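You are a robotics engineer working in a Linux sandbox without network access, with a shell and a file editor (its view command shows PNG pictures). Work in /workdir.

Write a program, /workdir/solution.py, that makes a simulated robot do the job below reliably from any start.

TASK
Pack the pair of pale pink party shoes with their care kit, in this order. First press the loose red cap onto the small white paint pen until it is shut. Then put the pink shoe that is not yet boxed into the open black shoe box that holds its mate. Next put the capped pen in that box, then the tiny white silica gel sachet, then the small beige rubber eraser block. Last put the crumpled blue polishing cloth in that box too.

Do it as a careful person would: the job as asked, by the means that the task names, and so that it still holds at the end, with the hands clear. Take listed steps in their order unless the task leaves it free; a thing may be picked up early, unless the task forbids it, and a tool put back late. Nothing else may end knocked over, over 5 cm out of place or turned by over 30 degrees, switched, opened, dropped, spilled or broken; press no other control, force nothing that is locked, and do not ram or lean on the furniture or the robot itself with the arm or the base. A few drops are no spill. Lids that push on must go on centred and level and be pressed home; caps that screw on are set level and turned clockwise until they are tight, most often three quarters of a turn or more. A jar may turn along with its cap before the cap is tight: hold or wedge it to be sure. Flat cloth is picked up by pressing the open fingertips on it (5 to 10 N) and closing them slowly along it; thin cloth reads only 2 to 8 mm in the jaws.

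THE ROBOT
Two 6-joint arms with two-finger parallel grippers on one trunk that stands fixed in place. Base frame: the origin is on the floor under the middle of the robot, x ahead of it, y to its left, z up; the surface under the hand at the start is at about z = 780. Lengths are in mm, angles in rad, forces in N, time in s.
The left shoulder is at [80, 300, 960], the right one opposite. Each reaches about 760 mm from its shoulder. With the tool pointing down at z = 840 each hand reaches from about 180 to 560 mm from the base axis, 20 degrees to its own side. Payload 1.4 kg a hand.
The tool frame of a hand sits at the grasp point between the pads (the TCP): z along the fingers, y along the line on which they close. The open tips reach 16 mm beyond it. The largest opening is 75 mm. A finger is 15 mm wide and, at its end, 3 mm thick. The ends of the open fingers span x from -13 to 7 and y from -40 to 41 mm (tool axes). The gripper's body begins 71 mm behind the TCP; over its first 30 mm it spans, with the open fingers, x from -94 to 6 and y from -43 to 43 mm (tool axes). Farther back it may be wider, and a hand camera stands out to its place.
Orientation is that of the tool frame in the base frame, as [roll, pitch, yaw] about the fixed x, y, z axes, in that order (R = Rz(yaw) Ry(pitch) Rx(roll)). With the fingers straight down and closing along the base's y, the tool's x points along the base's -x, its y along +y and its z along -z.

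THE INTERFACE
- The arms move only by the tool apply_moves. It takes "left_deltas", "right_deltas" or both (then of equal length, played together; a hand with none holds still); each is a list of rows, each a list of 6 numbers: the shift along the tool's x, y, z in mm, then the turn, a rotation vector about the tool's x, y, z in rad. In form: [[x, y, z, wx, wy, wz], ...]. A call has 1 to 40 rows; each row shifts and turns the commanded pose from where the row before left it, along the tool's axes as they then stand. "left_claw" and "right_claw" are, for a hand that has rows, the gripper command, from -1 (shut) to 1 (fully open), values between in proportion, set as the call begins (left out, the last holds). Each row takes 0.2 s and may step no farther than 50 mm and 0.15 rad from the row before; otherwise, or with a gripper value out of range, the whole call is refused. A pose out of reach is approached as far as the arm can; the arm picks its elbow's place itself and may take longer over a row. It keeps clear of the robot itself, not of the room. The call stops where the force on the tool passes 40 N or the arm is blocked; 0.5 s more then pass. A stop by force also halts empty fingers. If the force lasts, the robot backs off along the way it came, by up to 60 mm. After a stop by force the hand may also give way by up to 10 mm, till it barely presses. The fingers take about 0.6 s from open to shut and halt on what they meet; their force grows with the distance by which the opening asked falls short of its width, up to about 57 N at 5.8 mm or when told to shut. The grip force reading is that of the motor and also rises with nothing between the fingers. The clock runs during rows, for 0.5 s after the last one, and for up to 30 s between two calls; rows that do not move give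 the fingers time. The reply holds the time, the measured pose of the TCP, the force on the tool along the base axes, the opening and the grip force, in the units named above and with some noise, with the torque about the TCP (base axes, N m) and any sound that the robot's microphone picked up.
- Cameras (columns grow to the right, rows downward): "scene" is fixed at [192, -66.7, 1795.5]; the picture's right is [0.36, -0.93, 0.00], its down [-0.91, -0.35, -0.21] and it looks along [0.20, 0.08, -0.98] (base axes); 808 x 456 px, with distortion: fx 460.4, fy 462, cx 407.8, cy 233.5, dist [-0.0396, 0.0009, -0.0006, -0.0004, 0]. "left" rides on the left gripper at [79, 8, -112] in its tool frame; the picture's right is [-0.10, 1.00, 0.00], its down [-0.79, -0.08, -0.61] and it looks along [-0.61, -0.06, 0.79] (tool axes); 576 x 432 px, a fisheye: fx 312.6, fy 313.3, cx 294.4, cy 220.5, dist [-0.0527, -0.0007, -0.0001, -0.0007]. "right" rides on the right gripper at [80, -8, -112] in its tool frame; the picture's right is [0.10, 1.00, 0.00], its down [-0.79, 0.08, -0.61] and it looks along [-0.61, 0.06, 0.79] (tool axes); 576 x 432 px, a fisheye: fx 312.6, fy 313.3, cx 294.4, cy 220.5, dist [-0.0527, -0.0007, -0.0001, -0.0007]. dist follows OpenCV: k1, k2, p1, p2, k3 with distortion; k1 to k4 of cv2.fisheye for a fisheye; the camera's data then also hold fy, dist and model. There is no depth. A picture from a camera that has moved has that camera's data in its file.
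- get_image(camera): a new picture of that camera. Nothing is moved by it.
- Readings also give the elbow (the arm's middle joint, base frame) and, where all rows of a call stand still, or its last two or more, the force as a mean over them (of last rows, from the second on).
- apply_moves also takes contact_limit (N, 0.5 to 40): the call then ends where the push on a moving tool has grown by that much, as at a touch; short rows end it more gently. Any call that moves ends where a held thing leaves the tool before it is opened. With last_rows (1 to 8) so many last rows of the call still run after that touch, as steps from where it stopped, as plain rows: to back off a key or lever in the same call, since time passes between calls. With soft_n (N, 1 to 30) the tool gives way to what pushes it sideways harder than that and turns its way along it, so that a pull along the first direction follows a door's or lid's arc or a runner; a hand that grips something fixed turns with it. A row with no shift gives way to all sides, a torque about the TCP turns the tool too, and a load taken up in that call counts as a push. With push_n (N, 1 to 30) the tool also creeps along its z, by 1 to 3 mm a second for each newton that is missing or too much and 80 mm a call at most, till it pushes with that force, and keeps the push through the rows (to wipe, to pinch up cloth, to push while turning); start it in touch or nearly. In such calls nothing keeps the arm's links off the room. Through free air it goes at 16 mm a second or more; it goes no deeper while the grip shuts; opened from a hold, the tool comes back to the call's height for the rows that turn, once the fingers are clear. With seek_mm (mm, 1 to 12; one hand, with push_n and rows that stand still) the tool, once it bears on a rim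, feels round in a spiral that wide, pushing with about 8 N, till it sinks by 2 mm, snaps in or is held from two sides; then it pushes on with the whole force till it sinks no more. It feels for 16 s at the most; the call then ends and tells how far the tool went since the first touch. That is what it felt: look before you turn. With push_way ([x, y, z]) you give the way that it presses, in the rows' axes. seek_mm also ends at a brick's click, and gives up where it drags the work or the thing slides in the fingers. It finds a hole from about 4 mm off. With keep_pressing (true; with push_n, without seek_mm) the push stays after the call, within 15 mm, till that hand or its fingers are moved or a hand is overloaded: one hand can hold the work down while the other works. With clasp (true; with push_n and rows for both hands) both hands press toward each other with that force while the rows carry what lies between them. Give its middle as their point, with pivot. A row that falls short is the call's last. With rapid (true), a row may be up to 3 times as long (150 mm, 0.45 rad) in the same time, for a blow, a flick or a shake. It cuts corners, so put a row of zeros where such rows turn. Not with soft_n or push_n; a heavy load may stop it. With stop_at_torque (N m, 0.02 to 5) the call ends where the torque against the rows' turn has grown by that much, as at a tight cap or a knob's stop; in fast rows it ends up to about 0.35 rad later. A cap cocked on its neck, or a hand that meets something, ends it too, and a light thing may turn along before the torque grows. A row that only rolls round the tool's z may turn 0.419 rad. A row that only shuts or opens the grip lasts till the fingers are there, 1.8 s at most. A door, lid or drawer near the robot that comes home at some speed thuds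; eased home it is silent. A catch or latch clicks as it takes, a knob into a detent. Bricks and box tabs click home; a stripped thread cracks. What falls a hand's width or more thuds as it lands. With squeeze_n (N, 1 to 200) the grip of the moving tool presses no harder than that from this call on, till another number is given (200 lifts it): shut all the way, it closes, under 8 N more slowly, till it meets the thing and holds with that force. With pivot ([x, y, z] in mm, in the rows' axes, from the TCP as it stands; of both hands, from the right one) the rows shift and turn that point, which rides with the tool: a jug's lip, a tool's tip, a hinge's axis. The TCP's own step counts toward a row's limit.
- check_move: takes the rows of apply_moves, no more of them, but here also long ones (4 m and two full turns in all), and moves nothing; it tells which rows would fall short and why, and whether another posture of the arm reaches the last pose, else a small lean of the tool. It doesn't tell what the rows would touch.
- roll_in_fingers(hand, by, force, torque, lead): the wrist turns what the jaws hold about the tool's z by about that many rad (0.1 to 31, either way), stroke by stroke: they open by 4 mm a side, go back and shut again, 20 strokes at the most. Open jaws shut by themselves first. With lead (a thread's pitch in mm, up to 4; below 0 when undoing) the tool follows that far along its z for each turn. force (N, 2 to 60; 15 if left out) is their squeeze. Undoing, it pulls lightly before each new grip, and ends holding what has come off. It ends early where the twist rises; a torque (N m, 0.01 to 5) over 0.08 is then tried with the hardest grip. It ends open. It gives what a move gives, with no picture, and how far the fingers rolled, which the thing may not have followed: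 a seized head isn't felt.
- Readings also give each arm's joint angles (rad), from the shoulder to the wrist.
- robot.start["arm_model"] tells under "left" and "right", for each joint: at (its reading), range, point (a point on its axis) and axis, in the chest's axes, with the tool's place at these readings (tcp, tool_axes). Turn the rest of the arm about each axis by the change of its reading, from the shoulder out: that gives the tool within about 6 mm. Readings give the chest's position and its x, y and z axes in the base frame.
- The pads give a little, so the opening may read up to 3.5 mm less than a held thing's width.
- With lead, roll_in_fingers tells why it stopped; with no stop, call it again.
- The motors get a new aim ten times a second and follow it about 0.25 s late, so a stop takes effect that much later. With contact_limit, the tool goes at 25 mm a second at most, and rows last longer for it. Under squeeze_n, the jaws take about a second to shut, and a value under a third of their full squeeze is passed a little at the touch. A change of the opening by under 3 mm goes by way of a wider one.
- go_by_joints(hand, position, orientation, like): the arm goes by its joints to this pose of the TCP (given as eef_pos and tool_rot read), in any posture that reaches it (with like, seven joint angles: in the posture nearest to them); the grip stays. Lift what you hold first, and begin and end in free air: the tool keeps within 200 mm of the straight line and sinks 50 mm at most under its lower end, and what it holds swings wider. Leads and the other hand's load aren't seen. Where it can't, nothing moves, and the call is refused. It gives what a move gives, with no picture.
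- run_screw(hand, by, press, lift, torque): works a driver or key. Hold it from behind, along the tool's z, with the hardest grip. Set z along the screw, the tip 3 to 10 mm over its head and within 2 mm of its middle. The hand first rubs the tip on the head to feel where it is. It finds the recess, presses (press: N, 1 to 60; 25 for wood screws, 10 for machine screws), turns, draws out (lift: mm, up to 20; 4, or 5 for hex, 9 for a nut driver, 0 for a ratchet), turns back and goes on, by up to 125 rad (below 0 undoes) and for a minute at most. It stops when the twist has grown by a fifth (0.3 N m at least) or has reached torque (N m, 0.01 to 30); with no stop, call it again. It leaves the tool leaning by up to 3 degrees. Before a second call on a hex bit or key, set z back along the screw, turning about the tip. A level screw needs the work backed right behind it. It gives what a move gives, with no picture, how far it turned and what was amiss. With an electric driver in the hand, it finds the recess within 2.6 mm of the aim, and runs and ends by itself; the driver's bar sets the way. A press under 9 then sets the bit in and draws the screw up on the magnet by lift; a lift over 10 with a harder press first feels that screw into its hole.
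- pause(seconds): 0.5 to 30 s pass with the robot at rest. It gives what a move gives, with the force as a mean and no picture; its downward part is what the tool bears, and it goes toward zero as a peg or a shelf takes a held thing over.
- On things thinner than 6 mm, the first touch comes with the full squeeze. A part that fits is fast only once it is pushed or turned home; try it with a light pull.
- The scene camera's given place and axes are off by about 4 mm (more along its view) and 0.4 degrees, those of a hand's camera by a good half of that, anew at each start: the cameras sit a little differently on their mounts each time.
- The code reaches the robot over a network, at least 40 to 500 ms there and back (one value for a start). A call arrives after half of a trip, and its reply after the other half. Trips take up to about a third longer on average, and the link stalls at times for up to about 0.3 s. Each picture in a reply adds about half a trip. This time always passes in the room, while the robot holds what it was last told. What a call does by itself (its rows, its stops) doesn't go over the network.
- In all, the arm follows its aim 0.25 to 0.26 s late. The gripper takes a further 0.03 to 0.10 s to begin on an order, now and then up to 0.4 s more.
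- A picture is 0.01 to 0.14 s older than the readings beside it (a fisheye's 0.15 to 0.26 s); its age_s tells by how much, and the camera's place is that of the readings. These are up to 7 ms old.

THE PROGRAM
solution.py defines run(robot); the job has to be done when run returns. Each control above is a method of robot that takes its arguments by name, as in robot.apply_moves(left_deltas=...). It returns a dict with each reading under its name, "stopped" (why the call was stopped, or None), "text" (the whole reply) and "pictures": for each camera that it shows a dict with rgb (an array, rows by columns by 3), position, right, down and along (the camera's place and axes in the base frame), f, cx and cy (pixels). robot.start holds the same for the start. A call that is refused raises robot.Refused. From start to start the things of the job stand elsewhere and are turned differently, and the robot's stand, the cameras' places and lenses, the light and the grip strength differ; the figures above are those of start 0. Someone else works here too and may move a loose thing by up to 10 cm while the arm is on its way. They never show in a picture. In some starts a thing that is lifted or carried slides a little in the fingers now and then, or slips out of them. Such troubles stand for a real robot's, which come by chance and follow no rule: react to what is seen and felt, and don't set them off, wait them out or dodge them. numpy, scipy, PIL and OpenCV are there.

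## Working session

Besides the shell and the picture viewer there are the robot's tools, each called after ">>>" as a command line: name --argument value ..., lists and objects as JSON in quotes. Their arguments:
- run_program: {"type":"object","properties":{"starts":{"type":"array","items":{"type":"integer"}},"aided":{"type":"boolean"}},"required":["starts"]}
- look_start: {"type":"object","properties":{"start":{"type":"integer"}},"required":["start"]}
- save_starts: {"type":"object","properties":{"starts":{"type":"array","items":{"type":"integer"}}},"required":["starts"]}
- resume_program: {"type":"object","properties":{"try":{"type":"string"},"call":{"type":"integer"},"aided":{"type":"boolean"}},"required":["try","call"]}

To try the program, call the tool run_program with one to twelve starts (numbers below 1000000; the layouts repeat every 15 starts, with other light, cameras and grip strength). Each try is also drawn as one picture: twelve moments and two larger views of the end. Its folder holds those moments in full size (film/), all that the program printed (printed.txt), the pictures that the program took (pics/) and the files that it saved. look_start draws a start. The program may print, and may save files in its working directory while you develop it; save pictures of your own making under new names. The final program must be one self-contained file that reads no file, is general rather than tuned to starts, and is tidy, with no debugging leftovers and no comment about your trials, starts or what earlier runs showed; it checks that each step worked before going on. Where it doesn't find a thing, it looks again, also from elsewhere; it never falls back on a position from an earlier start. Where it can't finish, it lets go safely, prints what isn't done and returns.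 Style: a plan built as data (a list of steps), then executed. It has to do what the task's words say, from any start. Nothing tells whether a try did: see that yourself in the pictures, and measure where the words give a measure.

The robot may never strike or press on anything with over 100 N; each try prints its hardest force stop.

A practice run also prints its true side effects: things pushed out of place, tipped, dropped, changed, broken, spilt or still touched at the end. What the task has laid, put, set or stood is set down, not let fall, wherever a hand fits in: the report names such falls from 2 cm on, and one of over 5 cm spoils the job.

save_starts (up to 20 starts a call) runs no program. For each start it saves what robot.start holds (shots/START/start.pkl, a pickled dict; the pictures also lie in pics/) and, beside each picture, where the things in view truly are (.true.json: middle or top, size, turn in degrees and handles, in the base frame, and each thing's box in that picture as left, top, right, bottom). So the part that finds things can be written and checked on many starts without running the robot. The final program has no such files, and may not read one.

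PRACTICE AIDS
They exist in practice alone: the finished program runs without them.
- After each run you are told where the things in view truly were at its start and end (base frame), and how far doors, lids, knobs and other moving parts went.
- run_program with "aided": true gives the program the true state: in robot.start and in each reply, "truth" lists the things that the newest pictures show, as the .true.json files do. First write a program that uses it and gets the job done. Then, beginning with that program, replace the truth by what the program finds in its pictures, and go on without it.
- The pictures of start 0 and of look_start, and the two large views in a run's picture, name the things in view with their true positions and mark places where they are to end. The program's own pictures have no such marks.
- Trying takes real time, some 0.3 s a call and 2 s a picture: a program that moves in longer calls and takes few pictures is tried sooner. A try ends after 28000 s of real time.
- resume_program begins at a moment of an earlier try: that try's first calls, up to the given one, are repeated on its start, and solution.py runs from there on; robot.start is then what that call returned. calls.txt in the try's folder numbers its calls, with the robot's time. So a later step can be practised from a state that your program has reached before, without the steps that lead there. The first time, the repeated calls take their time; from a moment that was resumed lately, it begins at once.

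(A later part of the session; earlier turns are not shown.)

```bash
cd /workdir; ls; wc -l src/*.py devtail.py; cat build.sh mk.sh lg.sh; cat src/a_head.py src/b_view.py
```

```text
__pycache__
boxes.py
build.sh
dbg.py
dev.py
devtail.py
geo.py
kin.py
lg.sh
lib.py
mk.sh
mock.py
mont.py
pics
runs
shots
sm.py
solution.py
src
start0
t1.py
t2.py
t3.py
t4.py
t5.py
t6.py
t7.py
t8.py
t9.py
t_scene.py
tg.py
tg2.py
view
vis.py
  128 src/a_head.py
  272 src/b_view.py
   94 src/c_edges.py
   86 src/d_arm.py
  170 src/e_hand.py
  143 src/f_plan.py
  148 src/g_cap.py
  288 src/h_job.py
   92 devtail.py
 1421 total
#!/bin/bash
cd /workdir; cat src/[a-z]_*.py > lib.py
#!/bin/bash
cd /workdir; ./build.sh; cat lib.py devtail.py > solution.py; [ -n "$1" ] && echo "$1" >> solution.py; python3 -m py_compile solution.py
#!/bin/bash
# lg.sh run from to [grep -v pattern]
awk -v a=$2 -v b=$3 '$1+0>=a && $1+0<=b' runs/$1/log.txt | grep -v "${4:-set_fingers}" | sed -e 's/  */ /g' -e 's/\[ /[/g' -e 's/ \]/]/g' -e 's/Grip(turn=/G(/' -e 's/, cost=.*//' | cut -c1-${5:-170}
"""Cap the paint pen, then pack the loose shoe and its care kit into the open shoe box.

Lengths are in mm, angles in rad unless a name says degrees, all in the base frame.
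The scene camera tells roughly where a thing is. Each hand then closes in on it with its own
camera, since the fingers lie some millimetres and degrees from where they are read.
"""
import contextlib
import copy
import heapq
from dataclasses import dataclass
from functools import cached_property
from itertools import product

import cv2
import numpy as np
from scipy.optimize import least_squares
from scipy.spatial.transform import Rotation

TABLE = 780.0
BOX_FLOOR, BOX_RIM = 783.0, 864.0
BOX_INNER = np.array([139.5, 83.0])  # half length, half width
BOX_WALL = 4.0
TIP = 16.0  # how far the fingertips reach beyond the grasp point
UP = np.array([0.0, 0.0, 1.0])
DOWN = np.diag([-1.0, 1.0, -1.0])  # fingers down, camera toward the robot


class Trouble(Exception):
    """A step did not work out; it may be tried again."""


# ---------------------------------------------------------------- geometry

def unit(v):
    return np.asarray(v, float) / np.linalg.norm(v)


def ramp(x, low, high):
    return np.clip((x - low) / (high - low), 0, 1)


def wrap(angle):
    return (angle + np.pi) % (2 * np.pi) - np.pi


def turn(vector):
    """The matrix of a rotation vector."""
    return cv2.Rodrigues(np.asarray(vector, float))[0]


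def turn_vector(matrix):
    return Rotation.from_matrix(matrix).as_rotvec()


def yawed(angle):
    return turn([0, 0, angle])


def pointing_down(yaw, lean_degrees=0.0, bank_degrees=0.0):
    """A tool orientation whose fingers lean away from its camera and bank about its x."""
    return yawed(yaw) @ turn([0, -np.radians(lean_degrees), 0]) @ turn([np.radians(bank_degrees), 0, 0]) @ DOWN


def at_height(point, z):
    return np.array([point[0], point[1], z], float)


def block(xs, ys, zs):
    return np.array(list(product(xs, ys, zs)), float)


@dataclass(frozen=True)
class Frame:
    """A place with an orientation."""
    position: np.ndarray
    rotation: np.ndarray

    def __matmul__(self, other):
        return Frame(self.to_base(other.position), self.rotation @ other.rotation)

    @property
    def inverse(self):
        return Frame(-self.position @ self.rotation, self.rotation.T)

    def to_base(self, points):
        return np.asarray(points, float) @ self.rotation.T + self.position

    def shifted(self, by):
        return Frame(self.position + by, self.rotation)

    def turned(self, vector, pivot):
        change = turn(vector)
        return Frame(pivot + change @ (self.position - pivot), change @ self.rotation)


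def straight(first, last, step=30.0):
    """The frames on a straight way, without the first."""
    shift, swing = last.position - first.position, turn_vector(first.rotation.T @ last.rotation)
    count = int(max(np.linalg.norm(shift) / step, np.linalg.norm(swing) / 0.12)) + 1
    return [Frame(first.position + shift * part, first.rotation @ turn(swing * part))
            for part in np.arange(1, count + 1) / count]


@dataclass
class Pose:
    """Where a thing lies on the table, and how well it matched the picture."""
    x: float
    y: float
    yaw: float = 0.0
    score: float = 0.0

    @property
    def xy(self):
        return np.array([self.x, self.y])

    @property
    def frame(self):
        return Frame(at_height(self.xy, TABLE), yawed(self.yaw))

    def to_base(self, points):
        return self.frame.to_base(points)

    def from_base(self, points):
        return self.frame.inverse.to_base(points)

    def distance(self, other):
        return float(np.linalg.norm(self.xy - other.xy))


# ---------------------------------------------------------------- pictures

class View:
    """A picture with its camera, and maps (0 to 1) of the colours that matter."""

    def __init__(self, picture, hidden=()):
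        self.position = np.array(picture["position"], float)
        self.axes = np.array([picture["right"], picture["down"], picture["along"]], float)
        self.focal = np.array([picture["f"], picture["fy"]])
        self.centre = np.array([picture["cx"], picture["cy"]])
        self.dist = np.array(picture["dist"], float)
        self.fisheye = picture["model"] == "fisheye"
        self.rgb = cv2.GaussianBlur(np.asarray(picture["rgb"], np.float32), (0, 0), 0.6)
        self.clear = np.ones(self.rgb.shape[:2], np.float32)
        for part in hidden:
            cv2.fillConvexPoly(self.clear, cv2.convexHull(self.pixels(part).astype(np.int32)), 0)
        # Colours are told against the table top's, which takes out the camera's cast and gain.
        log = np.log(self.rgb + 6)
        tone = np.dstack([log[..., 0] - log[..., 1], log[..., 1] - log[..., 2], log.mean(2)])
        like_table = cv2.inRange(tone, (0.12, 0.04, 4.3), (0.42, 0.42, 9.0)) > 0
        table = np.median(tone[like_table][::5], 0) if like_table.sum() > 500 else (0.25, 0.17, 4.9)
        self.redder, self.yellower, self.lighter = cv2.split((tone - table).astype(np.float32))

    def carried(self, old, new):
        """This picture as if the hand that took it had been at the new frame instead of the old."""
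        view, change = copy.copy(self), new @ old.inverse
        view.position, view.axes = change.to_base(self.position), self.axes @ change.rotation.T
        return view

    def pixels(self, points):
        q = (np.asarray(points, float) - self.position) @ self.axes.T
        k = self.dist
        if self.fisheye:
            radius = np.maximum(np.hypot(q[..., 0], q[..., 1]), 1e-9)
            angle = np.arctan2(radius, q[..., 2])
            bent = angle * np.polyval([k[3], k[2], k[1], k[0], 1], angle ** 2)
            xy = q[..., :2] * (bent / radius)[..., None]
        else:
            x, y = q[..., 0] / q[..., 2], q[..., 1] / q[..., 2]
            r2 = x * x + y * y
            gain = np.polyval([k[4], k[1], k[0], 1], r2)
            xy = np.stack([x * gain + 2 * k[2] * x * y + k[3] * (r2 + 2 * x * x),
                           y * gain + 2 * k[3] * x * y + k[2] * (r2 + 2 * y * y)], -1)
        return xy * self.focal + self.centre

    @staticmethod
    def at(image, pixels):
        return cv2.remap(image, pixels.astype(np.float32), None, cv2.INTER_LINEAR)

    def sample(self, image, points):
        """The image's values at a two-dimensional array of points."""
        return self.at(image, self.pixels(points))

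    def cast(self, points, z):
        """Where points appear on the level plane at height z."""
        rays = points - self.position
        return self.position + rays * ((z - self.position[2]) / rays[..., 2:])

    @cached_property
    def lit(self):
        return ramp(self.lighter, -0.85, -0.55) * self.clear

    @cached_property
    def white(self):
        return (ramp(-self.redder, 0.07, 0.17) * ramp(-self.yellower, -0.04, 0.03)
                * ramp(self.lighter, -0.5, -0.2) * self.clear)

    @cached_property
    def grey(self):
        return ramp(-self.redder, 0.11, 0.19) * ramp(self.lighter, -1.15, -0.85) * self.clear

    @cached_property
    def red(self):
        return ramp(self.redder, 0.15, 0.5) * ramp(self.rgb[..., 0] - self.rgb[..., 1], 10, 25) * self.clear

    @cached_property
    def blue(self):
        return (ramp(-self.redder, 0.35, 0.6) * ramp(-self.yellower, 0.3, 0.55)
                * ramp(self.rgb[..., 2] - self.rgb[..., 0], 15, 30) * self.clear)

    @cached_property
    def bluish(self):
        return ramp(-self.redder - self.yellower, 0.5, 0.65) * self.lit

    @cached_property
    def khaki(self):
        return ramp(-self.redder, 0.05, 0.13) * ramp(self.yellower - self.redder, 0.14, 0.22) * self.lit

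    @cached_property
    def tan(self):
        return (ramp(self.yellower - 0.8 * self.redder, 0.04, 0.11) * ramp(self.redder, -0.19, -0.12)
                * ramp(-self.yellower, -0.6, -0.45) * self.lit)

    @cached_property
    def pink(self):
        return ramp(-self.yellower, 0.05, 0.11) * ramp(self.yellower, -0.45, -0.3) * self.lit

    @cached_property
    def covered(self):
        """All that is not the bare table top."""
        along, across = self.yellower + 0.4 * self.redder, self.redder - 0.25 * self.yellower
        return self.clear - ramp(-abs(along - 0.03), -0.2, -0.15) * ramp(-abs(across), -0.09, -0.06) * self.lit


def grid(centre, reach, step, z):
    """A square of points on the level plane at height z."""
    ticks = np.arange(-reach, reach + 0.1, step)
    x, y = np.meshgrid(centre[0] + ticks, centre[1] + ticks, indexing="ij")
    return np.stack([x, y, np.full_like(x, z)], -1)


def band(stations, step, inner=None, margin=0.0):
    """Points on a strip given by stations (along, half width, height).

    With inner, only the border from that far outside the strip up to margin is given.
    """
    along, half, height = np.array(stations, float).T
    u, v = np.meshgrid(np.arange(along[0] - margin + step / 2, along[-1] + margin, step),
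                       (np.arange(-200, 200) + 0.5) * step)
    outside = np.maximum(abs(v) - np.interp(u, along, half), np.maximum(along[0] - u, u - along[-1]))
    keep = outside <= 0 if inner is None else (outside > inner) & (outside <= margin)
    return np.stack([u[keep], v[keep], np.interp(u[keep], along, height)], -1)


class Shape:
    """A thing's looks, as parts (colour, weight, points in the thing's frame).

    A part counts with its weight times the share of its points in sight that have the colour.
    """

    def __init__(self, parts, height, step, yaws_degrees, good):
        self.parts, self.z, self.step, self.good = parts, TABLE + height, step, good
        self.yaws = np.radians(yaws_degrees)
        self.radius = max(np.linalg.norm(points - [0, 0, height], axis=1).max() for _, _, points in parts)

    def scores(self, view, poses):
        x, y, yaw = np.asarray(poses, float).T[..., None]
        total = 0
        for colour, weight, points in self.parts:
            u, v, w = points.T
            placed = np.stack(np.broadcast_arrays(x + u * np.cos(yaw) - v * np.sin(yaw),
                                                  y + u * np.sin(yaw) + v * np.cos(yaw), TABLE + w), -1)
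            uv = view.pixels(placed)
            in_sight = np.maximum(view.at(view.clear, uv).mean(1), 0.6)
            total = total + weight * view.at(getattr(view, colour), uv).mean(1) / in_sight
        return total

    def refine(self, view, pose):
        """Climb to the best match nearby, in ever finer steps."""
        moves = block(*[(0, -1, 1)] * 3) * [1, 1, 1.5 / self.radius if len(self.yaws) > 1 else 0]
        best, step, score = np.array([pose.x, pose.y, pose.yaw]), self.step, 0
        for _ in range(30):
            scores = self.scores(view, best + moves * step)
            pick = scores.argmax()
            best, score = best + moves[pick] * step, scores[pick]
            if pick == 0:
                step /= 2
                if step < self.step / 10:
                    break
        return Pose(best[0], best[1], wrap(best[2]), float(score))

    def search(self, view, centre, reach, allowed=None, yaws=None):
        """The best match within reach of centre, or None where there is no good one."""
        slant = np.linalg.norm(view.position - at_height(centre, self.z)) / (view.position[2] - self.z)
        size = int(min(slant, 2.5) * self.radius / self.step) + 1
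        plane = grid(centre, (int(reach / self.step) + size) * self.step, self.step, self.z)
        plans = {colour: view.sample(getattr(view, colour), plane) for colour, _, _ in self.parts}
        places = plane[size:-size, size:-size]
        barred = 0 if allowed is None else 9 * ~allowed(places)
        found = []
        for yaw in self.yaws if yaws is None else yaws:
            kernels = {colour: np.zeros((2 * size + 1,) * 2, np.float32) for colour in plans}
            for colour, weight, points in self.parts:
                seen = view.cast(Pose(*centre[:2], yaw).to_base(points), self.z)[:, :2] - centre[:2]
                cells = np.clip(np.rint(seen / self.step).astype(int) + size, 0, 2 * size)
                np.add.at(kernels[colour], tuple(cells.T), weight / len(points))
            scores = sum(cv2.matchTemplate(plans[c], kernels[c], cv2.TM_CCORR) for c in plans) - barred
            found.append(Pose(*places.reshape(-1, 3)[scores.argmax(), :2], yaw, scores.max()))
        found.sort(key=lambda pose: -pose.score)
        best = max((self.refine(view, pose) for pose in found[:3]), key=lambda pose: pose.score)
        return best if best.score >= self.good else None

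    def confirm(self, view, pose):
        """The thing's pose as this picture shows it, or None where it is no longer about there."""
        turns = (-10, 0, 10) if len(self.yaws) > 1 else (0,)
        return self.search(view, pose.xy, 24, yaws=pose.yaw + np.radians(turns))


class BluePatch:
    """The looks of the cloth. Its pose is the nearest point that lies well inside it."""

    STEP = 3

    def patch(self, view, centre, reach, z):
        """A level plane's points, and which of them the largest blue patch covers."""
        plane = grid(centre, reach, self.STEP, z)
        _, labels = cv2.connectedComponents((view.sample(view.blue, plane) > 0.5).astype(np.uint8))
        areas = np.bincount(labels.ravel())[1:] * self.STEP ** 2
        return plane, labels == (areas.argmax() + 1 if areas.max(initial=0) > 1200 else -1)

    def search(self, view, centre, reach, allowed=None):
        plane, covered = self.patch(view, centre, reach, TABLE + 12)
        if allowed is not None:
            covered &= allowed(plane)
        if not covered.any():
            return None
        depth = cv2.distanceTransform(covered.astype(np.uint8), cv2.DIST_L2, 5) * self.STEP
        merit = (np.interp(depth, (0, 12, 30, 90), (-40, 12, 30, 36))
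                 - np.interp(plane[..., 0], (0, 660, 1000), (0, 60, 330)))
        return Pose(*plane[covered][merit[covered].argmax(), :2], 0, 1)

    @staticmethod
    def confirm(view, pose):
        return pose if view.sample(view.blue, grid(pose.xy, 12, 3, TABLE + 8)).mean() > 0.5 else None


def oblong(length, width, height):
    return [(-length / 2, width / 2, height), (length / 2, width / 2, height)]


def column(inner, outer, heights):
    """Level rings stacked on one another."""
    disc = band(oblong(2 * outer, 2 * outer, 0), outer / 4)
    radii = np.linalg.norm(disc, axis=1)
    return np.vstack([disc[(radii >= inner) & (radii <= outer)] + [0, 0, height] for height in heights])


def ahead_of(along, points):
    return points[points[:, 0] > along]


PEN_BODY = [(-45.5, 6.2, 6.2), (24.5, 6.2, 6.2)]
PEN_NECK = [(24.5, 3.5, 6.2), (39, 3.5, 6.2)]
PEN_NIB = [(39, 1.3, 6.2), (46, 1.3, 6.2)]
PEN_CAP = [(24.5, 6.9, 6.9), (56.5, 6.9, 6.9)]
INSOLE = [(-110, 17, 62), (-98, 23, 61), (-72, 25, 55), (-38, 22, 37), (-18, 25, 25), (4, 31, 14), (25, 22, 10)]
VAMP = [(42, 32, 28), (85, 20, 20), (122, 3, 12)]
RIM = oblong(*2 * (BOX_INNER + BOX_WALL), BOX_RIM - TABLE)
ALL_ROUND, HALF_ROUND = np.arange(0, 360, 8), np.arange(0, 180, 12)

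PEN = Shape([("white", 0.85, band(PEN_BODY, 2)), ("white", 0.12, band(PEN_NECK, 2)),
             ("red", 0.06, band(PEN_NIB, 1)), ("white", -0.7, band(PEN_BODY + PEN_NECK, 2, 0, 7)),
             ("covered", -0.4, band(PEN_BODY, 3, 4, 12))],
            height=6, step=2, yaws_degrees=ALL_ROUND, good=0.5)
CAPPED_PEN = Shape([("white", 0.65, band(PEN_BODY, 2)), ("red", 0.45, band(PEN_CAP, 2)),
                    ("white", -0.5, band(PEN_BODY + PEN_CAP, 2, 0, 7)),
                    ("covered", -0.4, band(PEN_BODY + PEN_CAP, 3, 4, 12))],
                   height=6, step=2, yaws_degrees=ALL_ROUND, good=0.55)
STANDING_CAP = Shape([("red", 1.3, column(0, 7, np.linspace(0, 32, 7))),
                      ("red", -0.9, column(9, 14, (-6, 4, 16, 28, 38))), ("covered", -0.4, column(16, 24, (16,)))],
                     height=16, step=2, yaws_degrees=[0], good=0.6)
LYING_CAP = Shape([("red", 1, band(oblong(32, 14, 7), 2)), ("red", -0.9, band(oblong(32, 14, 7), 2, 2, 8)),
                   ("covered", -0.4, band(oblong(32, 14, 7), 3, 6, 15))],
                  height=7, step=2, yaws_degrees=HALF_ROUND, good=0.45)
SACHET = Shape([("white", 0.8, band(oblong(46, 23, 3), 2)), ("bluish", 0.6, band(oblong(46, 23, 3), 2)),
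                ("white", -0.7, band(oblong(46, 23, 3), 2, 0, 8)), ("covered", -0.4, band(oblong(46, 23, 3), 3, 3, 15))],
               height=3, step=2, yaws_degrees=HALF_ROUND, good=0.58)
ERASER = Shape([("khaki", 1, band(oblong(56, 40, 12), 3)), ("khaki", -0.9, band(oblong(56, 40, 12), 3, 0, 9))],
               height=12, step=3, yaws_degrees=HALF_ROUND, good=0.5)
SHOE = Shape([("tan", 0.65, band(INSOLE, 4)), ("tan", -0.6, ahead_of(-85, band(INSOLE, 4, 0, 12))),
              ("pink", 0.35, band(VAMP, 4)), ("pink", -0.3, ahead_of(50, band(VAMP, 4, 2, 14))),
              ("tan", -0.3, band(VAMP, 8))],
             height=35, step=5, yaws_degrees=ALL_ROUND, good=0.35)
BOXED_SHOE = Shape([("tan", 0.75, band(INSOLE, 4)), ("tan", -0.6, ahead_of(-85, band(INSOLE, 4, 0, 12))),
                    ("tan", -0.4, band(VAMP, 6)), ("grey", -0.25, band(VAMP, 6)),
                    ("grey", 0.25, ahead_of(50, band(VAMP, 4, 2, 14)))],
                   height=35, step=5, yaws_degrees=ALL_ROUND, good=0.3)
CLOTH = BluePatch()
BOX = Shape([("grey", 1, band(RIM, 4, -12, 0)), ("grey", -0.8, band(RIM, 4, 0, 12)), ("grey", 0.3, band(RIM, 16))],
            height=BOX_RIM - TABLE, step=5, yaws_degrees=np.arange(-40, 41, 4), good=0.6)
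```

```bash
cd /workdir; cat src/d_arm.py src/e_hand.py
```

```text
# ---------------------------------------------------------------- the arms

def finger_corners(opening, sign):
    """The corners of one wedge-shaped finger, in the tool frame."""
    sections = ((TIP, -9, 3), (-14, -24, 8), (-50, -43, 25), (-70, -55, 26))  # z, rear x, thickness
    return np.array([(x, sign * (opening / 2 + y), z)
                     for z, rear, thickness in sections for x in (rear, 6) for y in (0, thickness)])


def hand_parts(opening):
    """The convex pieces of a hand that its own camera sees."""
    return [finger_corners(opening, 1), finger_corners(opening, -1),
            block((-60, 12), np.linspace(-1, 1, 5) * max(opening / 2 + 27, 46), (-66, -150))]


def hand_points(opening):
    """Points close together on the underside of a hand with its camera, in the tool frame."""
    parts = [block(np.linspace(-94, 6, 9), np.linspace(-43, 43, 8), (-71,)),
             block((-88, -44, 0), (-38, 0, 38), (-105, -150, -190)),
             block(np.linspace(45, 102, 5), np.linspace(-25, 25, 5), (-94, -132))]
    for sign in (1, -1):
        corners = finger_corners(opening, sign)
        edges = np.vstack(np.linspace(corners[:-4], corners[4:], 4))
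        parts += [edges, (edges[1::4] + edges[3::4]) / 2]
    return np.vstack(parts)


class Chain:
    """The kinematics of one arm's six moving joints."""

    JOINTS = [0, 1, 3, 4, 5, 6]
    STIFFNESS = np.array([80.0, 80, 80, 10, 10, 10])  # N m per rad

    def __init__(self, start, side):
        model = start["arm_model"][side]
        chest, origin = np.array(start["chest axes"]).T, np.array(start["chest position"])
        self.rest = np.array(model["at"])[self.JOINTS]
        self.low, self.high = np.array(model["range"])[self.JOINTS].T
        self.low[2] = max(self.low[2], 0.3)  # the elbow stays up, short of the stretched arm
        self.points = np.array(model["point"])[self.JOINTS] @ chest.T + origin
        self.axes = np.array([unit(chest @ axis) for axis in np.array(model["axis"])[self.JOINTS]])
        self.tool = Frame(chest @ model["tcp"] + origin,
                          Rotation.from_matrix(chest @ np.array(model["tool_axes"]).T).as_matrix())

    def links(self, angles):
        """The tool's frame, and the point and axis of each joint."""
        rotation, shift, points, axes = np.eye(3), np.zeros(3), [], []
        for point, axis, change in zip(self.points, self.axes, angles - self.rest):
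            points.append(rotation @ point + shift)
            axes.append(rotation @ axis)
            step = turn(axes[-1] * change)
            rotation, shift = step @ rotation, step @ (shift - points[-1]) + points[-1]
        return Frame(shift, rotation) @ self.tool, np.array(points), np.array(axes)

    def frame(self, angles):
        return self.links(angles)[0]

    def solve(self, goal):
        """The joint angles for a frame of the tool, or None where it is out of reach."""
        angles = self.rest
        last = np.inf
        for round_ in range(30):
            tool, points, axes = self.links(angles)
            swing = cv2.Rodrigues(goal.rotation @ tool.rotation.T)[0].ravel()
            error = np.r_[goal.position - tool.position, 200 * swing]
            size = np.linalg.norm(error)
            if size < 0.05:
                return angles
            if round_ > 5 and size > 0.97 * last:
                break
            last = size
            jacobian = np.vstack([np.cross(axes, tool.position - points).T, 200 * axes.T])
            step = np.linalg.solve(jacobian.T @ jacobian + 25 * np.eye(6), jacobian.T @ error)
            angles = np.clip(angles + step * min(1, 0.6 / abs(step).max()), self.low, self.high)
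        return None

    def reaches(self, goal, margin=0.08):
        """Whether the tool gets there with the joints that far from their limits."""
        angles = self.solve(goal)
        return angles is not None and np.minimum(angles - self.low, self.high - angles).min() >= margin

    def pushing(self, angles, force, point):
        """The frame to command so that the soft joints, staying at these angles, exert the force."""
        _, points, axes = self.links(angles)
        return self.frame(angles + np.cross(axes, point - points) @ force / 1000 / self.STIFFNESS)


def drive(paths, **options):
    """Play paths of equal length together, given for each hand as frames of its readings."""
    hands = list(paths)
    for first in range(0, len(paths[hands[0]]), 40):
        rows = {f"{hand.side}_deltas": hand.rows(paths[hand][first:first + 40]) for hand in hands}
        try:
            reply = hands[0].robot.apply_moves(**rows, **options)
        except hands[0].robot.Refused as refusal:
            raise Trouble(f"a move was refused: {refusal}")
        hands[0].readings.update(reply)
        for hand in hands:
            hand.aim = hand.reading if reply["stopped"] else paths[hand][first:first + 40][-1]
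        if reply["stopped"]:
            raise Trouble(f"a move was stopped: {reply['stopped']}")
    return reply


@dataclass
class Load:
    """What a hand holds: the thing's frame in the tool frame, and the grasp that took it."""
    thing: "Thing"
    grip: "Grip"
    frame: Frame
    taken_at: Frame


class Hand:
    """An arm with its gripper and camera. Its frames are true ones, but for reading and aim."""

    CRUISE = 945.0  # the grasp point's height for travel, over the box and the heels in it
    SHAKE = np.array([0.014, 0.016, 0.016, 0.02, 0.02, 0.02])  # beyond the joints' friction
    FIRST_DOUBT = np.array([8, 8, 6, 0.05, 0.05, 0.05])
    LATER_DOUBT = np.array([4, 4, 3, 0.02, 0.02, 0.02])

    def __init__(self, robot, side, readings):
        self.robot, self.side, self.chain = robot, side, Chain(robot.start, side)
        self.readings = readings  # the latest, shared by both hands
        self.sign = 1 if side == "left" else -1
        self.shoulder = self.chain.points[0]
        self.error, self.doubt = np.zeros(6), self.FIRST_DOUBT  # shift, then turn about the wrist's axes
        self.load = None
        self.aim = self.reading

    @property
    def reading(self):
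        return Frame(np.array(self.readings[f"{self.side}_eef_pos"], float),
                     Rotation.from_euler("xyz", self.readings[f"{self.side}_tool_rot"]).as_matrix())

    @property
    def angles(self):
        return np.array(self.readings[f"{self.side}_joint angles"])[Chain.JOINTS]

    @property
    def width(self):
        return self.readings[f"{self.side}_gripper_width"]

    def offset(self, frame, error):
        along = frame.rotation[:, 2]
        level = unit(np.cross(UP, frame.position - 185 * along - self.shoulder))
        swing = error[3:] @ [level, unit(np.cross(level, along)), along]
        return frame.turned(swing, frame.position).shifted(error[:3])

    def as_read(self, frame):
        return self.offset(frame, -self.error)

    @property
    def frame(self):
        return self.offset(self.reading, self.error)

    @property
    def goal(self):
        return self.offset(self.aim, self.error)

    def reaches(self, frame, margin=0.08):
        return self.chain.reaches(self.as_read(frame), margin)

    def rows(self, frames):
        steps = [last.inverse @ frame for last, frame in zip([self.aim] + frames, frames)]
        return [np.r_[step.position, turn_vector(step.rotation)].tolist() for step in steps]

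    def follow(self, frames, opening=None, **options):
        if opening is not None:
            options[f"{self.side}_claw"] = float(np.clip(opening / 37.5 - 1, -1, 1))
        frames = [self.aim] + [self.as_read(frame) for frame in frames]
        drive({self: [row for pair in zip(frames, frames[1:]) for row in straight(*pair, 49)]}, **options)

    def move(self, goal, step=30, **options):
        self.follow(straight(self.goal, goal, step) + [goal], **options)

    def overhead(self, frame, height):
        """The frame raised to a height; drawn in and leaned as far as the arm's reach asks."""
        raised = frame.shifted(max(height - frame.position[2], 0) * UP)
        inward = unit(at_height(self.shoulder - frame.position, 0))
        for excess in range(0, 130, 8):
            leaned = raised.turned(np.cross(UP, inward) * max(excess - 16, 0) / 150, raised.position)
            if self.reaches(leaned.shifted(excess * inward), 0.04):
                return leaned.shifted(excess * inward)
        raise Trouble(f"the {self.side} hand cannot get above its goal")

    def route(self, goal, height=CRUISE):
        """The way up, across by the joints and down."""
        first, last = self.overhead(self.goal, height), self.overhead(goal, height)
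        start, end = (self.chain.solve(self.as_read(frame)) for frame in (first, last))
        frames = straight(self.goal, first)
        count = int((abs(end - start) / [0.07, 0.08, 0.1, 0.1, 0.1, 0.1]).max()) + 1
        for part in np.arange(1, count) / count:
            frame = self.offset(self.chain.frame(start + part * (end - start)), self.error)
            frames += straight(frames[-1], frame.shifted(max(height - frame.position[2], 0) * UP), 45)
        return frames + straight(frames[-1], last, 45) + straight(last, goal)

    def shaken(self, frame, size):
        """The frame with the joints turned by a share of their shake."""
        angles = self.chain.solve(self.as_read(frame))
        return frame if angles is None else self.offset(self.chain.frame(angles + size * self.SHAKE), self.error)

    def settling(self, frame, size=1.0, fade=0.75):
        """A fading shake, which frees the joints of their friction and leaves them at the frame."""
        count = int(np.log(0.14) / np.log(fade)) + 1
        return [self.shaken(frame, size * (-fade) ** index) for index in range(count)] + [frame]

    def travel(self, goal, height=CRUISE, **options):
        self.follow(self.route(goal, height) + [goal], **options)

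    def place(self, goal, size=1.0, fade=0.75, **options):
        """Go straight to a frame and settle there."""
        self.follow(straight(self.goal, goal, 20) + self.settling(goal, size, fade), **options)

    def set_fingers(self, opening, rows=4, **options):
        self.follow([self.goal] * rows, opening, **options)

    def anchor(self):
        """Make sure of the commanded frame, which a stop leaves unknown."""
        orientation = Rotation.from_matrix(self.aim.rotation).as_euler("xyz")
        with contextlib.suppress(self.robot.Refused):
            self.readings.update(self.robot.go_by_joints(hand=self.side, position=self.aim.position.tolist(),
                                                         orientation=orientation.tolist()))

    def holds(self):
        """Whether the fingers still have their load; a lost one is forgotten."""
        if self.load and not self.load.grip.width[0] <= self.width <= self.load.grip.width[1]:
            self.load = None
        return self.load is not None

    def look(self):
        picture = self.robot.get_image(camera=self.side)["pictures"][self.side]
        hidden = [self.reading.to_base(part) for part in hand_parts(self.width)]
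        return View(picture, hidden).carried(self.reading, self.frame)

    def calibrate(self, box):
        """Learn the hand's error from the box's rim. False where too little of that is seen in its place."""
        view, frame, reading, error = self.look(), self.frame, self.reading, self.error
        view.grey  # worked out once, for all the carried copies

        def seen_with(error):
            return view.carried(frame, self.offset(reading, error))

        for reach in (30, 20, 10, 6, 6):
            points, pixels, normals = find_rim(seen_with(error), box, reach)
            if len(points) < 25:
                return False
            fit = least_squares(lambda error: np.r_[((seen_with(error).pixels(points) - pixels) * normals).sum(1),
                                                    2 * (error - self.error) / self.doubt],
                                error, loss="cauchy", f_scale=max(reach / 6, 1.5), x_scale=self.doubt)
            error = fit.x
        if (abs(fit.fun[:-6]) < 1.5).sum() < 25 or (abs(error - self.error) > 3 * self.doubt).any():
            return False
        self.error, self.doubt = error, self.LATER_DOUBT
        return True
```

```bash
cd /workdir; cat src/f_plan.py src/h_job.py
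```

```text
# ---------------------------------------------------------------- the things

@dataclass(frozen=True)
class Grip:
    """One way to take a thing."""
    turn: float  # degrees of the hand's yaw against the thing's
    lean: float  # degrees
    width: tuple  # what the fingers read with the thing between them
    cost: float = 0.0
    back: float = 0.0  # how far the hand stands back to see all of the thing

    @property
    def opening(self):
        return min(self.width[1] + 24, 75)


@dataclass(frozen=True, eq=False)
class Thing:
    name: str
    shape: object
    solid: list  # stations (along, half width, height)
    grips: list
    spot: tuple = (0, 0, 0)  # the point of it that comes between the fingers
    pad: tuple = (0, 0, 10)  # and where, in the tool frame
    press: float = 0.0  # how far the hand is commanded beyond the table
    looks: tuple = (70, 30)  # heights over the grasp at which the hand looks
    carry: float = Hand.CRUISE
    room: float = 12.0  # the least distance of the grasp point from the box's walls

    def grasp(self, pose, grip):
        rotation = pointing_down(pose.yaw + np.radians(grip.turn), grip.lean)
        position = pose.to_base(self.spot) - rotation @ self.pad
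        tips = (finger_corners(0, 1) @ rotation.T)[:, 2].min()
        return Frame(at_height(position, max(position[2], TABLE - tips)), rotation)


def grips(turns, leans, width, cost=0.0):
    """Grips at all these turns and leans; the first lean is the best."""
    return [Grip(turn_, lean, width, cost + 0.25 * abs(lean - leans[0])) for turn_ in turns for lean in leans]


LEANS = (14, 6, 22, 30, 38)
SHOE_SOLID = [(-124, 18, 114), (-105, 30, 98), (-85, 32, 82), (-50, 32, 52), (-20, 32, 33),
              (5, 36, 22), (25, 37, 36), (45, 35, 44), (90, 19, 32), (124, 3, 16)]

OPEN_PEN = Thing("pen", PEN, [(-46, 7, 13), (46, 7, 13)], grips([180], (0, 10, 20, 30), (8, 15)), press=9)
CAP = Thing("cap", STANDING_CAP, oblong(14, 14, 32),
            [Grip(turn_, 25, (9, 17), abs(turn_ - 80) / 10) for turn_ in range(-20, 101, 20)],
            spot=(0, 0, 26.5), pad=(-2, 0, 8), looks=(70, 26))
LOOSE_SHOE = Thing("shoe", SHOE, SHOE_SOLID,
                   [Grip(0, 10, (46, 69)), Grip(0, 20, (46, 69), 5), Grip(180, 28, (46, 69), back=120)],
                   spot=(-72, 3, 60), pad=(0, 0, 0), looks=(105,), carry=985)
SHUT_PEN = Thing("capped pen", CAPPED_PEN, [(-46, 7, 13), (57, 7, 14)], grips([0, 180], LEANS, (8, 15)),
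                 spot=(4, 0, 0), press=9)
GEL_SACHET = Thing("sachet", SACHET, oblong(46, 23, 4),
                   grips([0, 180], LEANS, (15, 27)) + grips([90, 270], LEANS, (36, 50), 10), pad=(1, 0, 15), press=12)
RUBBER = Thing("eraser", ERASER, oblong(56, 40, 16),
               grips([0, 180], LEANS, (34, 45)) + grips([90, 270], LEANS, (50, 61), 6), pad=(0, 0, 8), press=3)
BLUE_CLOTH = Thing("cloth", CLOTH, oblong(40, 40, 20), grips([0, 15, -15, 30], (20, 26, 32, 37, 41, 45), (0.8, 45)),
                   pad=(0, 0, 12), press=14, looks=(70,), carry=1030, room=70)


# ---------------------------------------------------------------- the room to move in

class Terrain:
    """A map of the known things' heights, and of where unknown things stand."""

    CELL, CENTRE, REACH = 4, np.array([450.0, 0.0]), 640
    CLUTTER_TOP = 960.0

    def __init__(self, view, box, solids):
        self.plane = grid(self.CENTRE, self.REACH, self.CELL, TABLE)
        outside = (abs(box.from_base(self.plane)[..., :2]) - BOX_INNER).max(-1)
        self.heights = np.select([outside < -1, outside < 8], [BOX_FLOOR + 4, BOX_RIM], TABLE).astype(np.float32)
        for pose, stations, raised in solids:
            points = pose.to_base(band(stations, 2))
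            np.maximum.at(self.heights.ravel(), self.cells(points), points[:, 2] + raised)
        beyond_rim = (abs(box.from_base(view.cast(self.plane, BOX_RIM))[..., :2]) - BOX_INNER).max(-1)
        covered = ((view.sample(view.covered - view.blue, self.plane) > 0.5)
                   & (np.minimum(outside, beyond_rim) > 14) & (self.plane[..., 0] > box.x - 100))
        self.clutter = cv2.blur(cv2.morphologyEx(covered.astype(np.float32), cv2.MORPH_OPEN, self.disc(28)), (7, 7))

    def disc(self, radius):
        return cv2.getStructuringElement(cv2.MORPH_ELLIPSE, (2 * (radius // self.CELL) + 1,) * 2)

    def steps(self, offsets):
        """Offsets as steps in the flattened map."""
        return np.rint(offsets[..., :2] / self.CELL).astype(int) @ [len(self.plane), 1]

    def cells(self, points):
        return self.steps(points - self.plane[0, 0])

    def widened(self, margin):
        return cv2.dilate(self.heights, self.disc(margin)).ravel()

    def choose_grip(self, hand, thing, pose):
        """The grip within reach that keeps the hand farthest from everything else."""
        maps, options = (self.widened(4), self.widened(12)), []
        for grip in thing.grips:
            grasp = thing.grasp(pose, grip)
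            if not (hand.reaches(grasp) and hand.reaches(grasp.shifted(thing.looks[-1] * UP))):
                continue
            points = grasp.to_base(hand_points(grip.opening))
            cells, z = self.cells(points), points[:, 2]
            sunk = [max((heights[cells] - z).max(), 0) for heights in maps]
            risk = (self.clutter.ravel()[cells] * np.maximum(self.CLUTTER_TOP - z, 0)).mean()
            options.append((grip.cost + 2 * sunk[0] + 0.4 * sunk[1] + 3 * risk, len(options), grip))
        if not options:
            raise Trouble(f"the {thing.name} is out of the {hand.side} hand's reach")
        return min(options)[2]

    def choose_spot(self, hand, box):
        """The tool's frame within reach at which its load comes to rest lowest in the box."""
        load = hand.load
        half = BOX_INNER - load.thing.room
        spots = box.to_base(block(*(np.linspace(-h, h, int(h / 3) + 1) for h in half), (0,)))
        cells, radii = self.cells(spots), np.linalg.norm((spots - hand.shoulder)[:, :2], axis=1)
        underside = load.frame.to_base(band(load.thing.solid, 5) * [1, 1, 0])
        points = np.vstack([hand_points(hand.width + 10), underside])
        maps = self.widened(4), self.widened(12)
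        heading = np.arctan2(box.y - hand.shoulder[1], box.x - hand.shoulder[0])
        options, queue = [], []
        for yaw, tilt, bank in product(np.radians(range(-105, 106, 15)), (0, -12, 12, 24), (0, -15, 15)):
            rotation = pointing_down(heading + yaw, load.grip.lean + tilt, bank)
            offsets = points @ rotation.T
            offsets = offsets[offsets[:, 2] < 125]
            reached = cells[:, None] + self.steps(offsets)
            tight, roomy = ((heights[reached] - offsets[:, 2].astype(np.float32)).max(1) for heights in maps)
            costs = 0.7 * tight + 0.3 * roomy + 0.3 * np.hypot(tilt, bank) + 0.02 * radii
            heapq.heappush(queue, (costs.min(), len(options)))
            options.append((rotation, tight, costs))
        while queue[0][0] < np.inf:
            index = queue[0][1]
            rotation, heights, costs = options[index]
            best = costs.argmin()
            frame = Frame(at_height(spots[best], heights[best]), rotation)
            if hand.reaches(frame) and hand.reaches(Frame(at_height(spots[best], BOX_RIM + 45), rotation), 0.05):
                return frame
            costs[radii > radii[best] - 8] = np.inf
            heapq.heapreplace(queue, (costs.min(), index))
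        raise Trouble(f"the box is out of the {hand.side} hand's reach")


# ---------------------------------------------------------------- the job

class Job:
    """What is known of the table, and what the hands can do on it."""

    TABLE_MIDDLE = np.array([500.0, 0.0])

    def __init__(self, robot):
        self.robot = robot
        readings = dict(robot.start)
        self.left, self.right = self.hands = Hand(robot, "left", readings), Hand(robot, "right", readings)
        self.loose = [OPEN_PEN, CAP, LOOSE_SHOE, GEL_SACHET, RUBBER, BLUE_CLOTH]
        self.places = {}  # of the loose things, as last seen
        self.box, self.scene, self.shoes = None, None, []
        self.laid = []  # small things in the box: (pose, solid, height of the underside)
        self.let_go = set()  # things that left the fingers over the box

    # ---- looking

    def park(self, hand):
        """Take the hand out of the way and out of the scene camera's view."""
        rest = Frame(np.array([280, 400 * hand.sign, 1010.0]), pointing_down(0.4 * hand.sign))
        if np.linalg.norm(hand.goal.position - rest.position) > 30:
            hand.travel(rest, hand.load.thing.carry if hand.load else Hand.CRUISE)

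    def in_box(self, points, margin=0.0):
        return (abs(self.box.from_base(points)[..., :2]) < BOX_INNER + margin).all(-1)

    def search(self, view, thing):
        """Where a thing lies on the table outside the box, in a picture."""
        reach = 800 if thing is BLUE_CLOTH else 620

        def allowed(points):
            radii = [np.linalg.norm((points - hand.shoulder)[..., :2], axis=-1) for hand in self.hands]
            return (np.minimum(*radii) < reach) & ~self.in_box(points, 10)

        return thing.shape.search(view, self.TABLE_MIDDLE, 440, allowed)

    def boxed_shoes(self):
        yaws = self.box.yaw + np.radians([end + turn_ for end in (0, 180) for turn_ in range(-16, 17, 8)])
        lanes = (self.box.to_base([0, side * 38, 0])[:2] for side in (1, -1))
        found = [BOXED_SHOE.search(self.scene, lane, 20, yaws=yaws) for lane in lanes]
        found = sorted((pose for pose in found if pose), key=lambda pose: -pose.score)
        return found[:1] if len(found) == 2 and found[0].distance(found[1]) < 45 else found

    def survey(self):
        """Park the hands and see with the scene camera where everything is."""
        for hand in self.hands:
            self.park(hand)
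        self.scene = View(self.robot.get_image(camera="scene")["pictures"]["scene"])
        box = BOX.search(self.scene, self.TABLE_MIDDLE, 300)
        if box is None:
            raise Trouble("the shoe box is not seen")
        self.box = box
        self.shoes = self.boxed_shoes()
        held = [hand.load.thing for hand in self.hands if hand.holds()]
        self.places = {thing: self.search(self.scene, thing) for thing in self.loose if thing not in held}

    def lookout(self, hand, height=955, ahead=-55, aside=165):
        """A frame beside the box from which the hand sees its rim and the table."""
        return hand.overhead(Frame(self.box.to_base([ahead, aside * hand.sign, 0]), DOWN), height)

    def sight_box(self, hand):
        """Calibrate the hand on the box's rim."""
        height = hand.load.thing.carry if hand.load else 955
        for ahead, aside in ((-55, 165), (-100, 110)):
            frame = self.lookout(hand, height, ahead, aside)
            hand.travel(frame, height)
            if hand.calibrate(self.box):
                return
        raise Trouble(f"the {hand.side} hand does not see the box where it was")

    def locate(self, thing):
        """Where a loose thing lies. What the scene camera misses, the hands look for."""
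        for hand, (ahead, aside) in product(self.hands, ((-55, 165), (-130, 260), (40, 260))):
            if self.places.get(thing) is None and not hand.load:
                hand.travel(self.lookout(hand, 1000, ahead, aside), opening=75)
                self.places[thing] = self.search(hand.look(), thing)
                self.park(hand)
        if self.places.get(thing) is None:
            raise Trouble(f"the {thing.name} is not found")
        return self.places[thing]

    def terrain(self, without=None):
        solids = [(pose, SHOE_SOLID, BOX_FLOOR + 3 - TABLE) for pose in self.shoes] + self.laid
        solids += [(pose, thing.solid, 0) for thing, pose in self.places.items() if pose and thing is not without]
        return Terrain(self.scene, self.box, solids)

    # ---- handling

    def pick(self, hand, thing):
        pose = self.locate(thing)
        grip = self.terrain(thing).choose_grip(hand, thing, pose)
        if hand.doubt is Hand.FIRST_DOUBT:
            self.sight_box(hand)
        for height in thing.looks:
            grasp = thing.grasp(pose, grip)
            back = grip.back * unit(at_height(grasp.rotation[:, 0], 0))
            hover = hand.overhead(grasp.shifted(back), grasp.position[2] + height)
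            if height == thing.looks[0]:
                hand.travel(hover, opening=75)
            hand.place(hover)
            pose = thing.shape.confirm(hand.look(), pose)
            if pose is None:
                raise Trouble(f"the {thing.name} is not where it was seen")
        grasp = thing.grasp(pose, grip)
        if grip.back:
            hand.move(hand.overhead(grasp, hover.position[2]))
        hand.place(grasp.shifted(10 * UP if thing.press else 0), 0.8, opening=grip.opening)
        if thing.press:
            hand.move(grasp.shifted(-thing.press * UP), step=5)
        if hand.frame.position[2] > grasp.position[2] + 9:
            raise Trouble(f"the fingers met something above the {thing.name}")
        held = hand.frame.inverse @ pose.frame
        hand.set_fingers(0, 8, squeeze_n=20)
        hand.set_fingers(0, 2, squeeze_n=200)
        hand.load = Load(thing, grip, held.shifted([0, -held.to_base(thing.spot)[1], 0]), grasp)
        self.places[thing] = None
        self.check_load(hand, thing)
        hand.move(hand.overhead(grasp, grasp.position[2] + 35), step=10)
        self.check_load(hand, thing)

    @staticmethod
    def check_load(hand, thing):
        if not hand.holds():
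            raise Trouble(f"the {thing.name} is not in the fingers, which read {hand.width} mm")

    def release(self, hand):
        """Open the fingers just enough, and draw them straight up."""
        thing, hand.load = hand.load.thing, None
        if self.in_box(hand.frame.position):
            self.let_go.add(thing)
        hand.set_fingers(hand.width + (35 if thing is BLUE_CLOTH else 10), 5)
        hand.move(hand.overhead(hand.goal, hand.frame.position[2] + 45), step=8)

    def put_back(self, hand):
        """Set the load down where it was taken."""
        thing, grasp = hand.load.thing, hand.load.taken_at
        hand.travel(grasp.shifted(20 * UP), thing.carry)
        hand.move(grasp.shifted(-3 * UP), step=5)
        self.release(hand)

    def recover(self):
        """After trouble: free the fingers, rise, and make sure of the commanded frames."""
        for hand in self.hands:
            had = hand.load
            if had and not hand.holds() and self.in_box(hand.frame.position):
                self.let_go.add(had.thing)
            if not hand.load:
                hand.set_fingers(hand.width + 12)
        for hand in reversed(self.hands):
            hand.move(hand.overhead(hand.goal, hand.load.thing.carry if hand.load else Hand.CRUISE), step=15)
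            hand.anchor()
            self.park(hand)

    # ---- the steps

    def cap_pen(self, thing):
        if not self.right.load:
            self.pick(self.right, CAP)
            self.right.travel(Frame(Capping.MEETING + [0, -230, 90], pointing_down(0.9, 25)))
        if not self.left.load:
            self.pick(self.left, OPEN_PEN)
        if not Capping(self.left, self.right).join():
            raise Trouble("the cap did not go on")
        self.loose = [thing] + [other for other in self.loose if other not in (OPEN_PEN, CAP)]
        self.park(self.right)
        self.put_back(self.left)

    def is_capped(self, thing):
        return thing in self.loose

    def take(self, thing):
        """The hand that holds the thing, having picked it up if need be."""
        for hand in self.hands:
            if hand.load and hand.load.thing is thing:
                return hand
            if hand.load:
                self.put_back(hand)
                self.survey()
        pose = self.locate(thing)
        hand = min(self.hands, key=lambda hand: np.linalg.norm(pose.xy - hand.shoulder[:2]))
        self.pick(hand, thing)
        return hand

    def pack_shoe(self, thing):
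        if len(self.shoes) != 1:
            raise Trouble("the shoe in the box is not seen")
        hand, mate = self.take(thing), self.shoes[0]
        mate_y = self.box.from_base(at_height(mate.xy, TABLE))[1]
        side, facing = -np.sign(mate_y), 1 if hand.load.grip.turn == 0 else -1
        alongside = facing * np.cos(mate.yaw - self.box.yaw) > 0
        lane = (mate_y + side * (38 + BOX_INNER[1])) / 2 - (0 if alongside else 6 * side)
        resting = Pose(*self.box.to_base([-4 * facing, lane, 0])[:2], self.box.yaw + (np.pi if facing < 0 else 0))
        goal = resting.frame.shifted((BOX_FLOOR - TABLE) * UP) @ hand.load.frame.inverse
        # The wide front of the shoe passes the rim turned toward the middle of the box.
        inward = goal.turned(-side * facing * np.radians(4 if alongside else 1) * UP, goal.position)
        self.sight_box(hand)
        hand.travel(hand.overhead(inward, thing.carry), thing.carry)
        hand.calibrate(self.box)
        hand.place(inward.shifted(105 * UP))
        self.check_load(hand, thing)
        for frame, height in ((inward, 80), (inward, 60), (inward, 40), (goal, 20), (goal, 0)):
            hand.move(frame.shifted(height * UP), step=7)
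            if hand.frame.position[2] > goal.position[2] + max(height + 6, 28):
                raise Trouble("the shoe caught on its way into the box")
        self.check_load(hand, thing)
        self.release(hand)

    def is_shoe_boxed(self, thing):
        return self.is_boxed(thing) and len(self.shoes) == 2

    def pack(self, thing):
        hand = self.take(thing)
        goal = self.terrain().choose_spot(hand, self.box)
        self.sight_box(hand)
        hand.travel(hand.overhead(goal, thing.carry), thing.carry)
        hand.calibrate(self.box)
        hand.place(hand.overhead(goal, max(BOX_RIM + 45, goal.position[2] + 20)))
        hand.place(goal.shifted(18 * UP), 0.7)
        self.check_load(hand, thing)
        hand.move(goal.shifted(-9 * UP), step=5)
        if hand.frame.position[2] > goal.position[2] + 20:
            raise Trouble(f"the {thing.name} met something high in the box")
        laid = hand.frame @ hand.load.frame
        self.laid.append((Pose(*laid.position[:2], np.arctan2(*laid.rotation[1::-1, 0])),
                          thing.solid, laid.position[2] - TABLE))
        self.release(hand)

    def is_boxed(self, thing):
        """Whether the thing was let go over the box and is nowhere on the table."""
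        if self.places.get(thing) is not None:
            self.let_go.discard(thing)
        return thing in self.let_go


@dataclass(frozen=True)
class Step:
    words: str
    action: object
    check: object
    thing: Thing


PLAN = [
    Step("press the cap onto the pen", Job.cap_pen, Job.is_capped, SHUT_PEN),
    Step("put the shoe into the box", Job.pack_shoe, Job.is_shoe_boxed, LOOSE_SHOE),
    Step("put the pen into the box", Job.pack, Job.is_boxed, SHUT_PEN),
    Step("put the sachet into the box", Job.pack, Job.is_boxed, GEL_SACHET),
    Step("put the eraser into the box", Job.pack, Job.is_boxed, RUBBER),
    Step("put the cloth into the box", Job.pack, Job.is_boxed, BLUE_CLOTH),
]
TRIES = 5


def carry_out(job, step):
    """Try a step until the survey after it shows it done."""
    troubled = job.box is None
    for _ in range(2 * TRIES):
        try:
            if troubled:
                job.recover()
            else:
                step.action(job, step.thing)
            job.survey()
            troubled = False
            if step.check(job, step.thing):
                return True
        except Trouble as trouble:
            print(f"{step.words}: {trouble}")
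            troubled = True
    return False


def run(robot):
    job = Job(robot)
    for number, step in enumerate(PLAN):
        if not carry_out(job, step):
            for hand in job.hands:
                with contextlib.suppress(Trouble):
                    if hand.load:
                        job.put_back(hand)
                    job.park(hand)
            print("Not done:", "; ".join(step.words for step in PLAN[number:]))
            return
        print("Done:", step.words)
```

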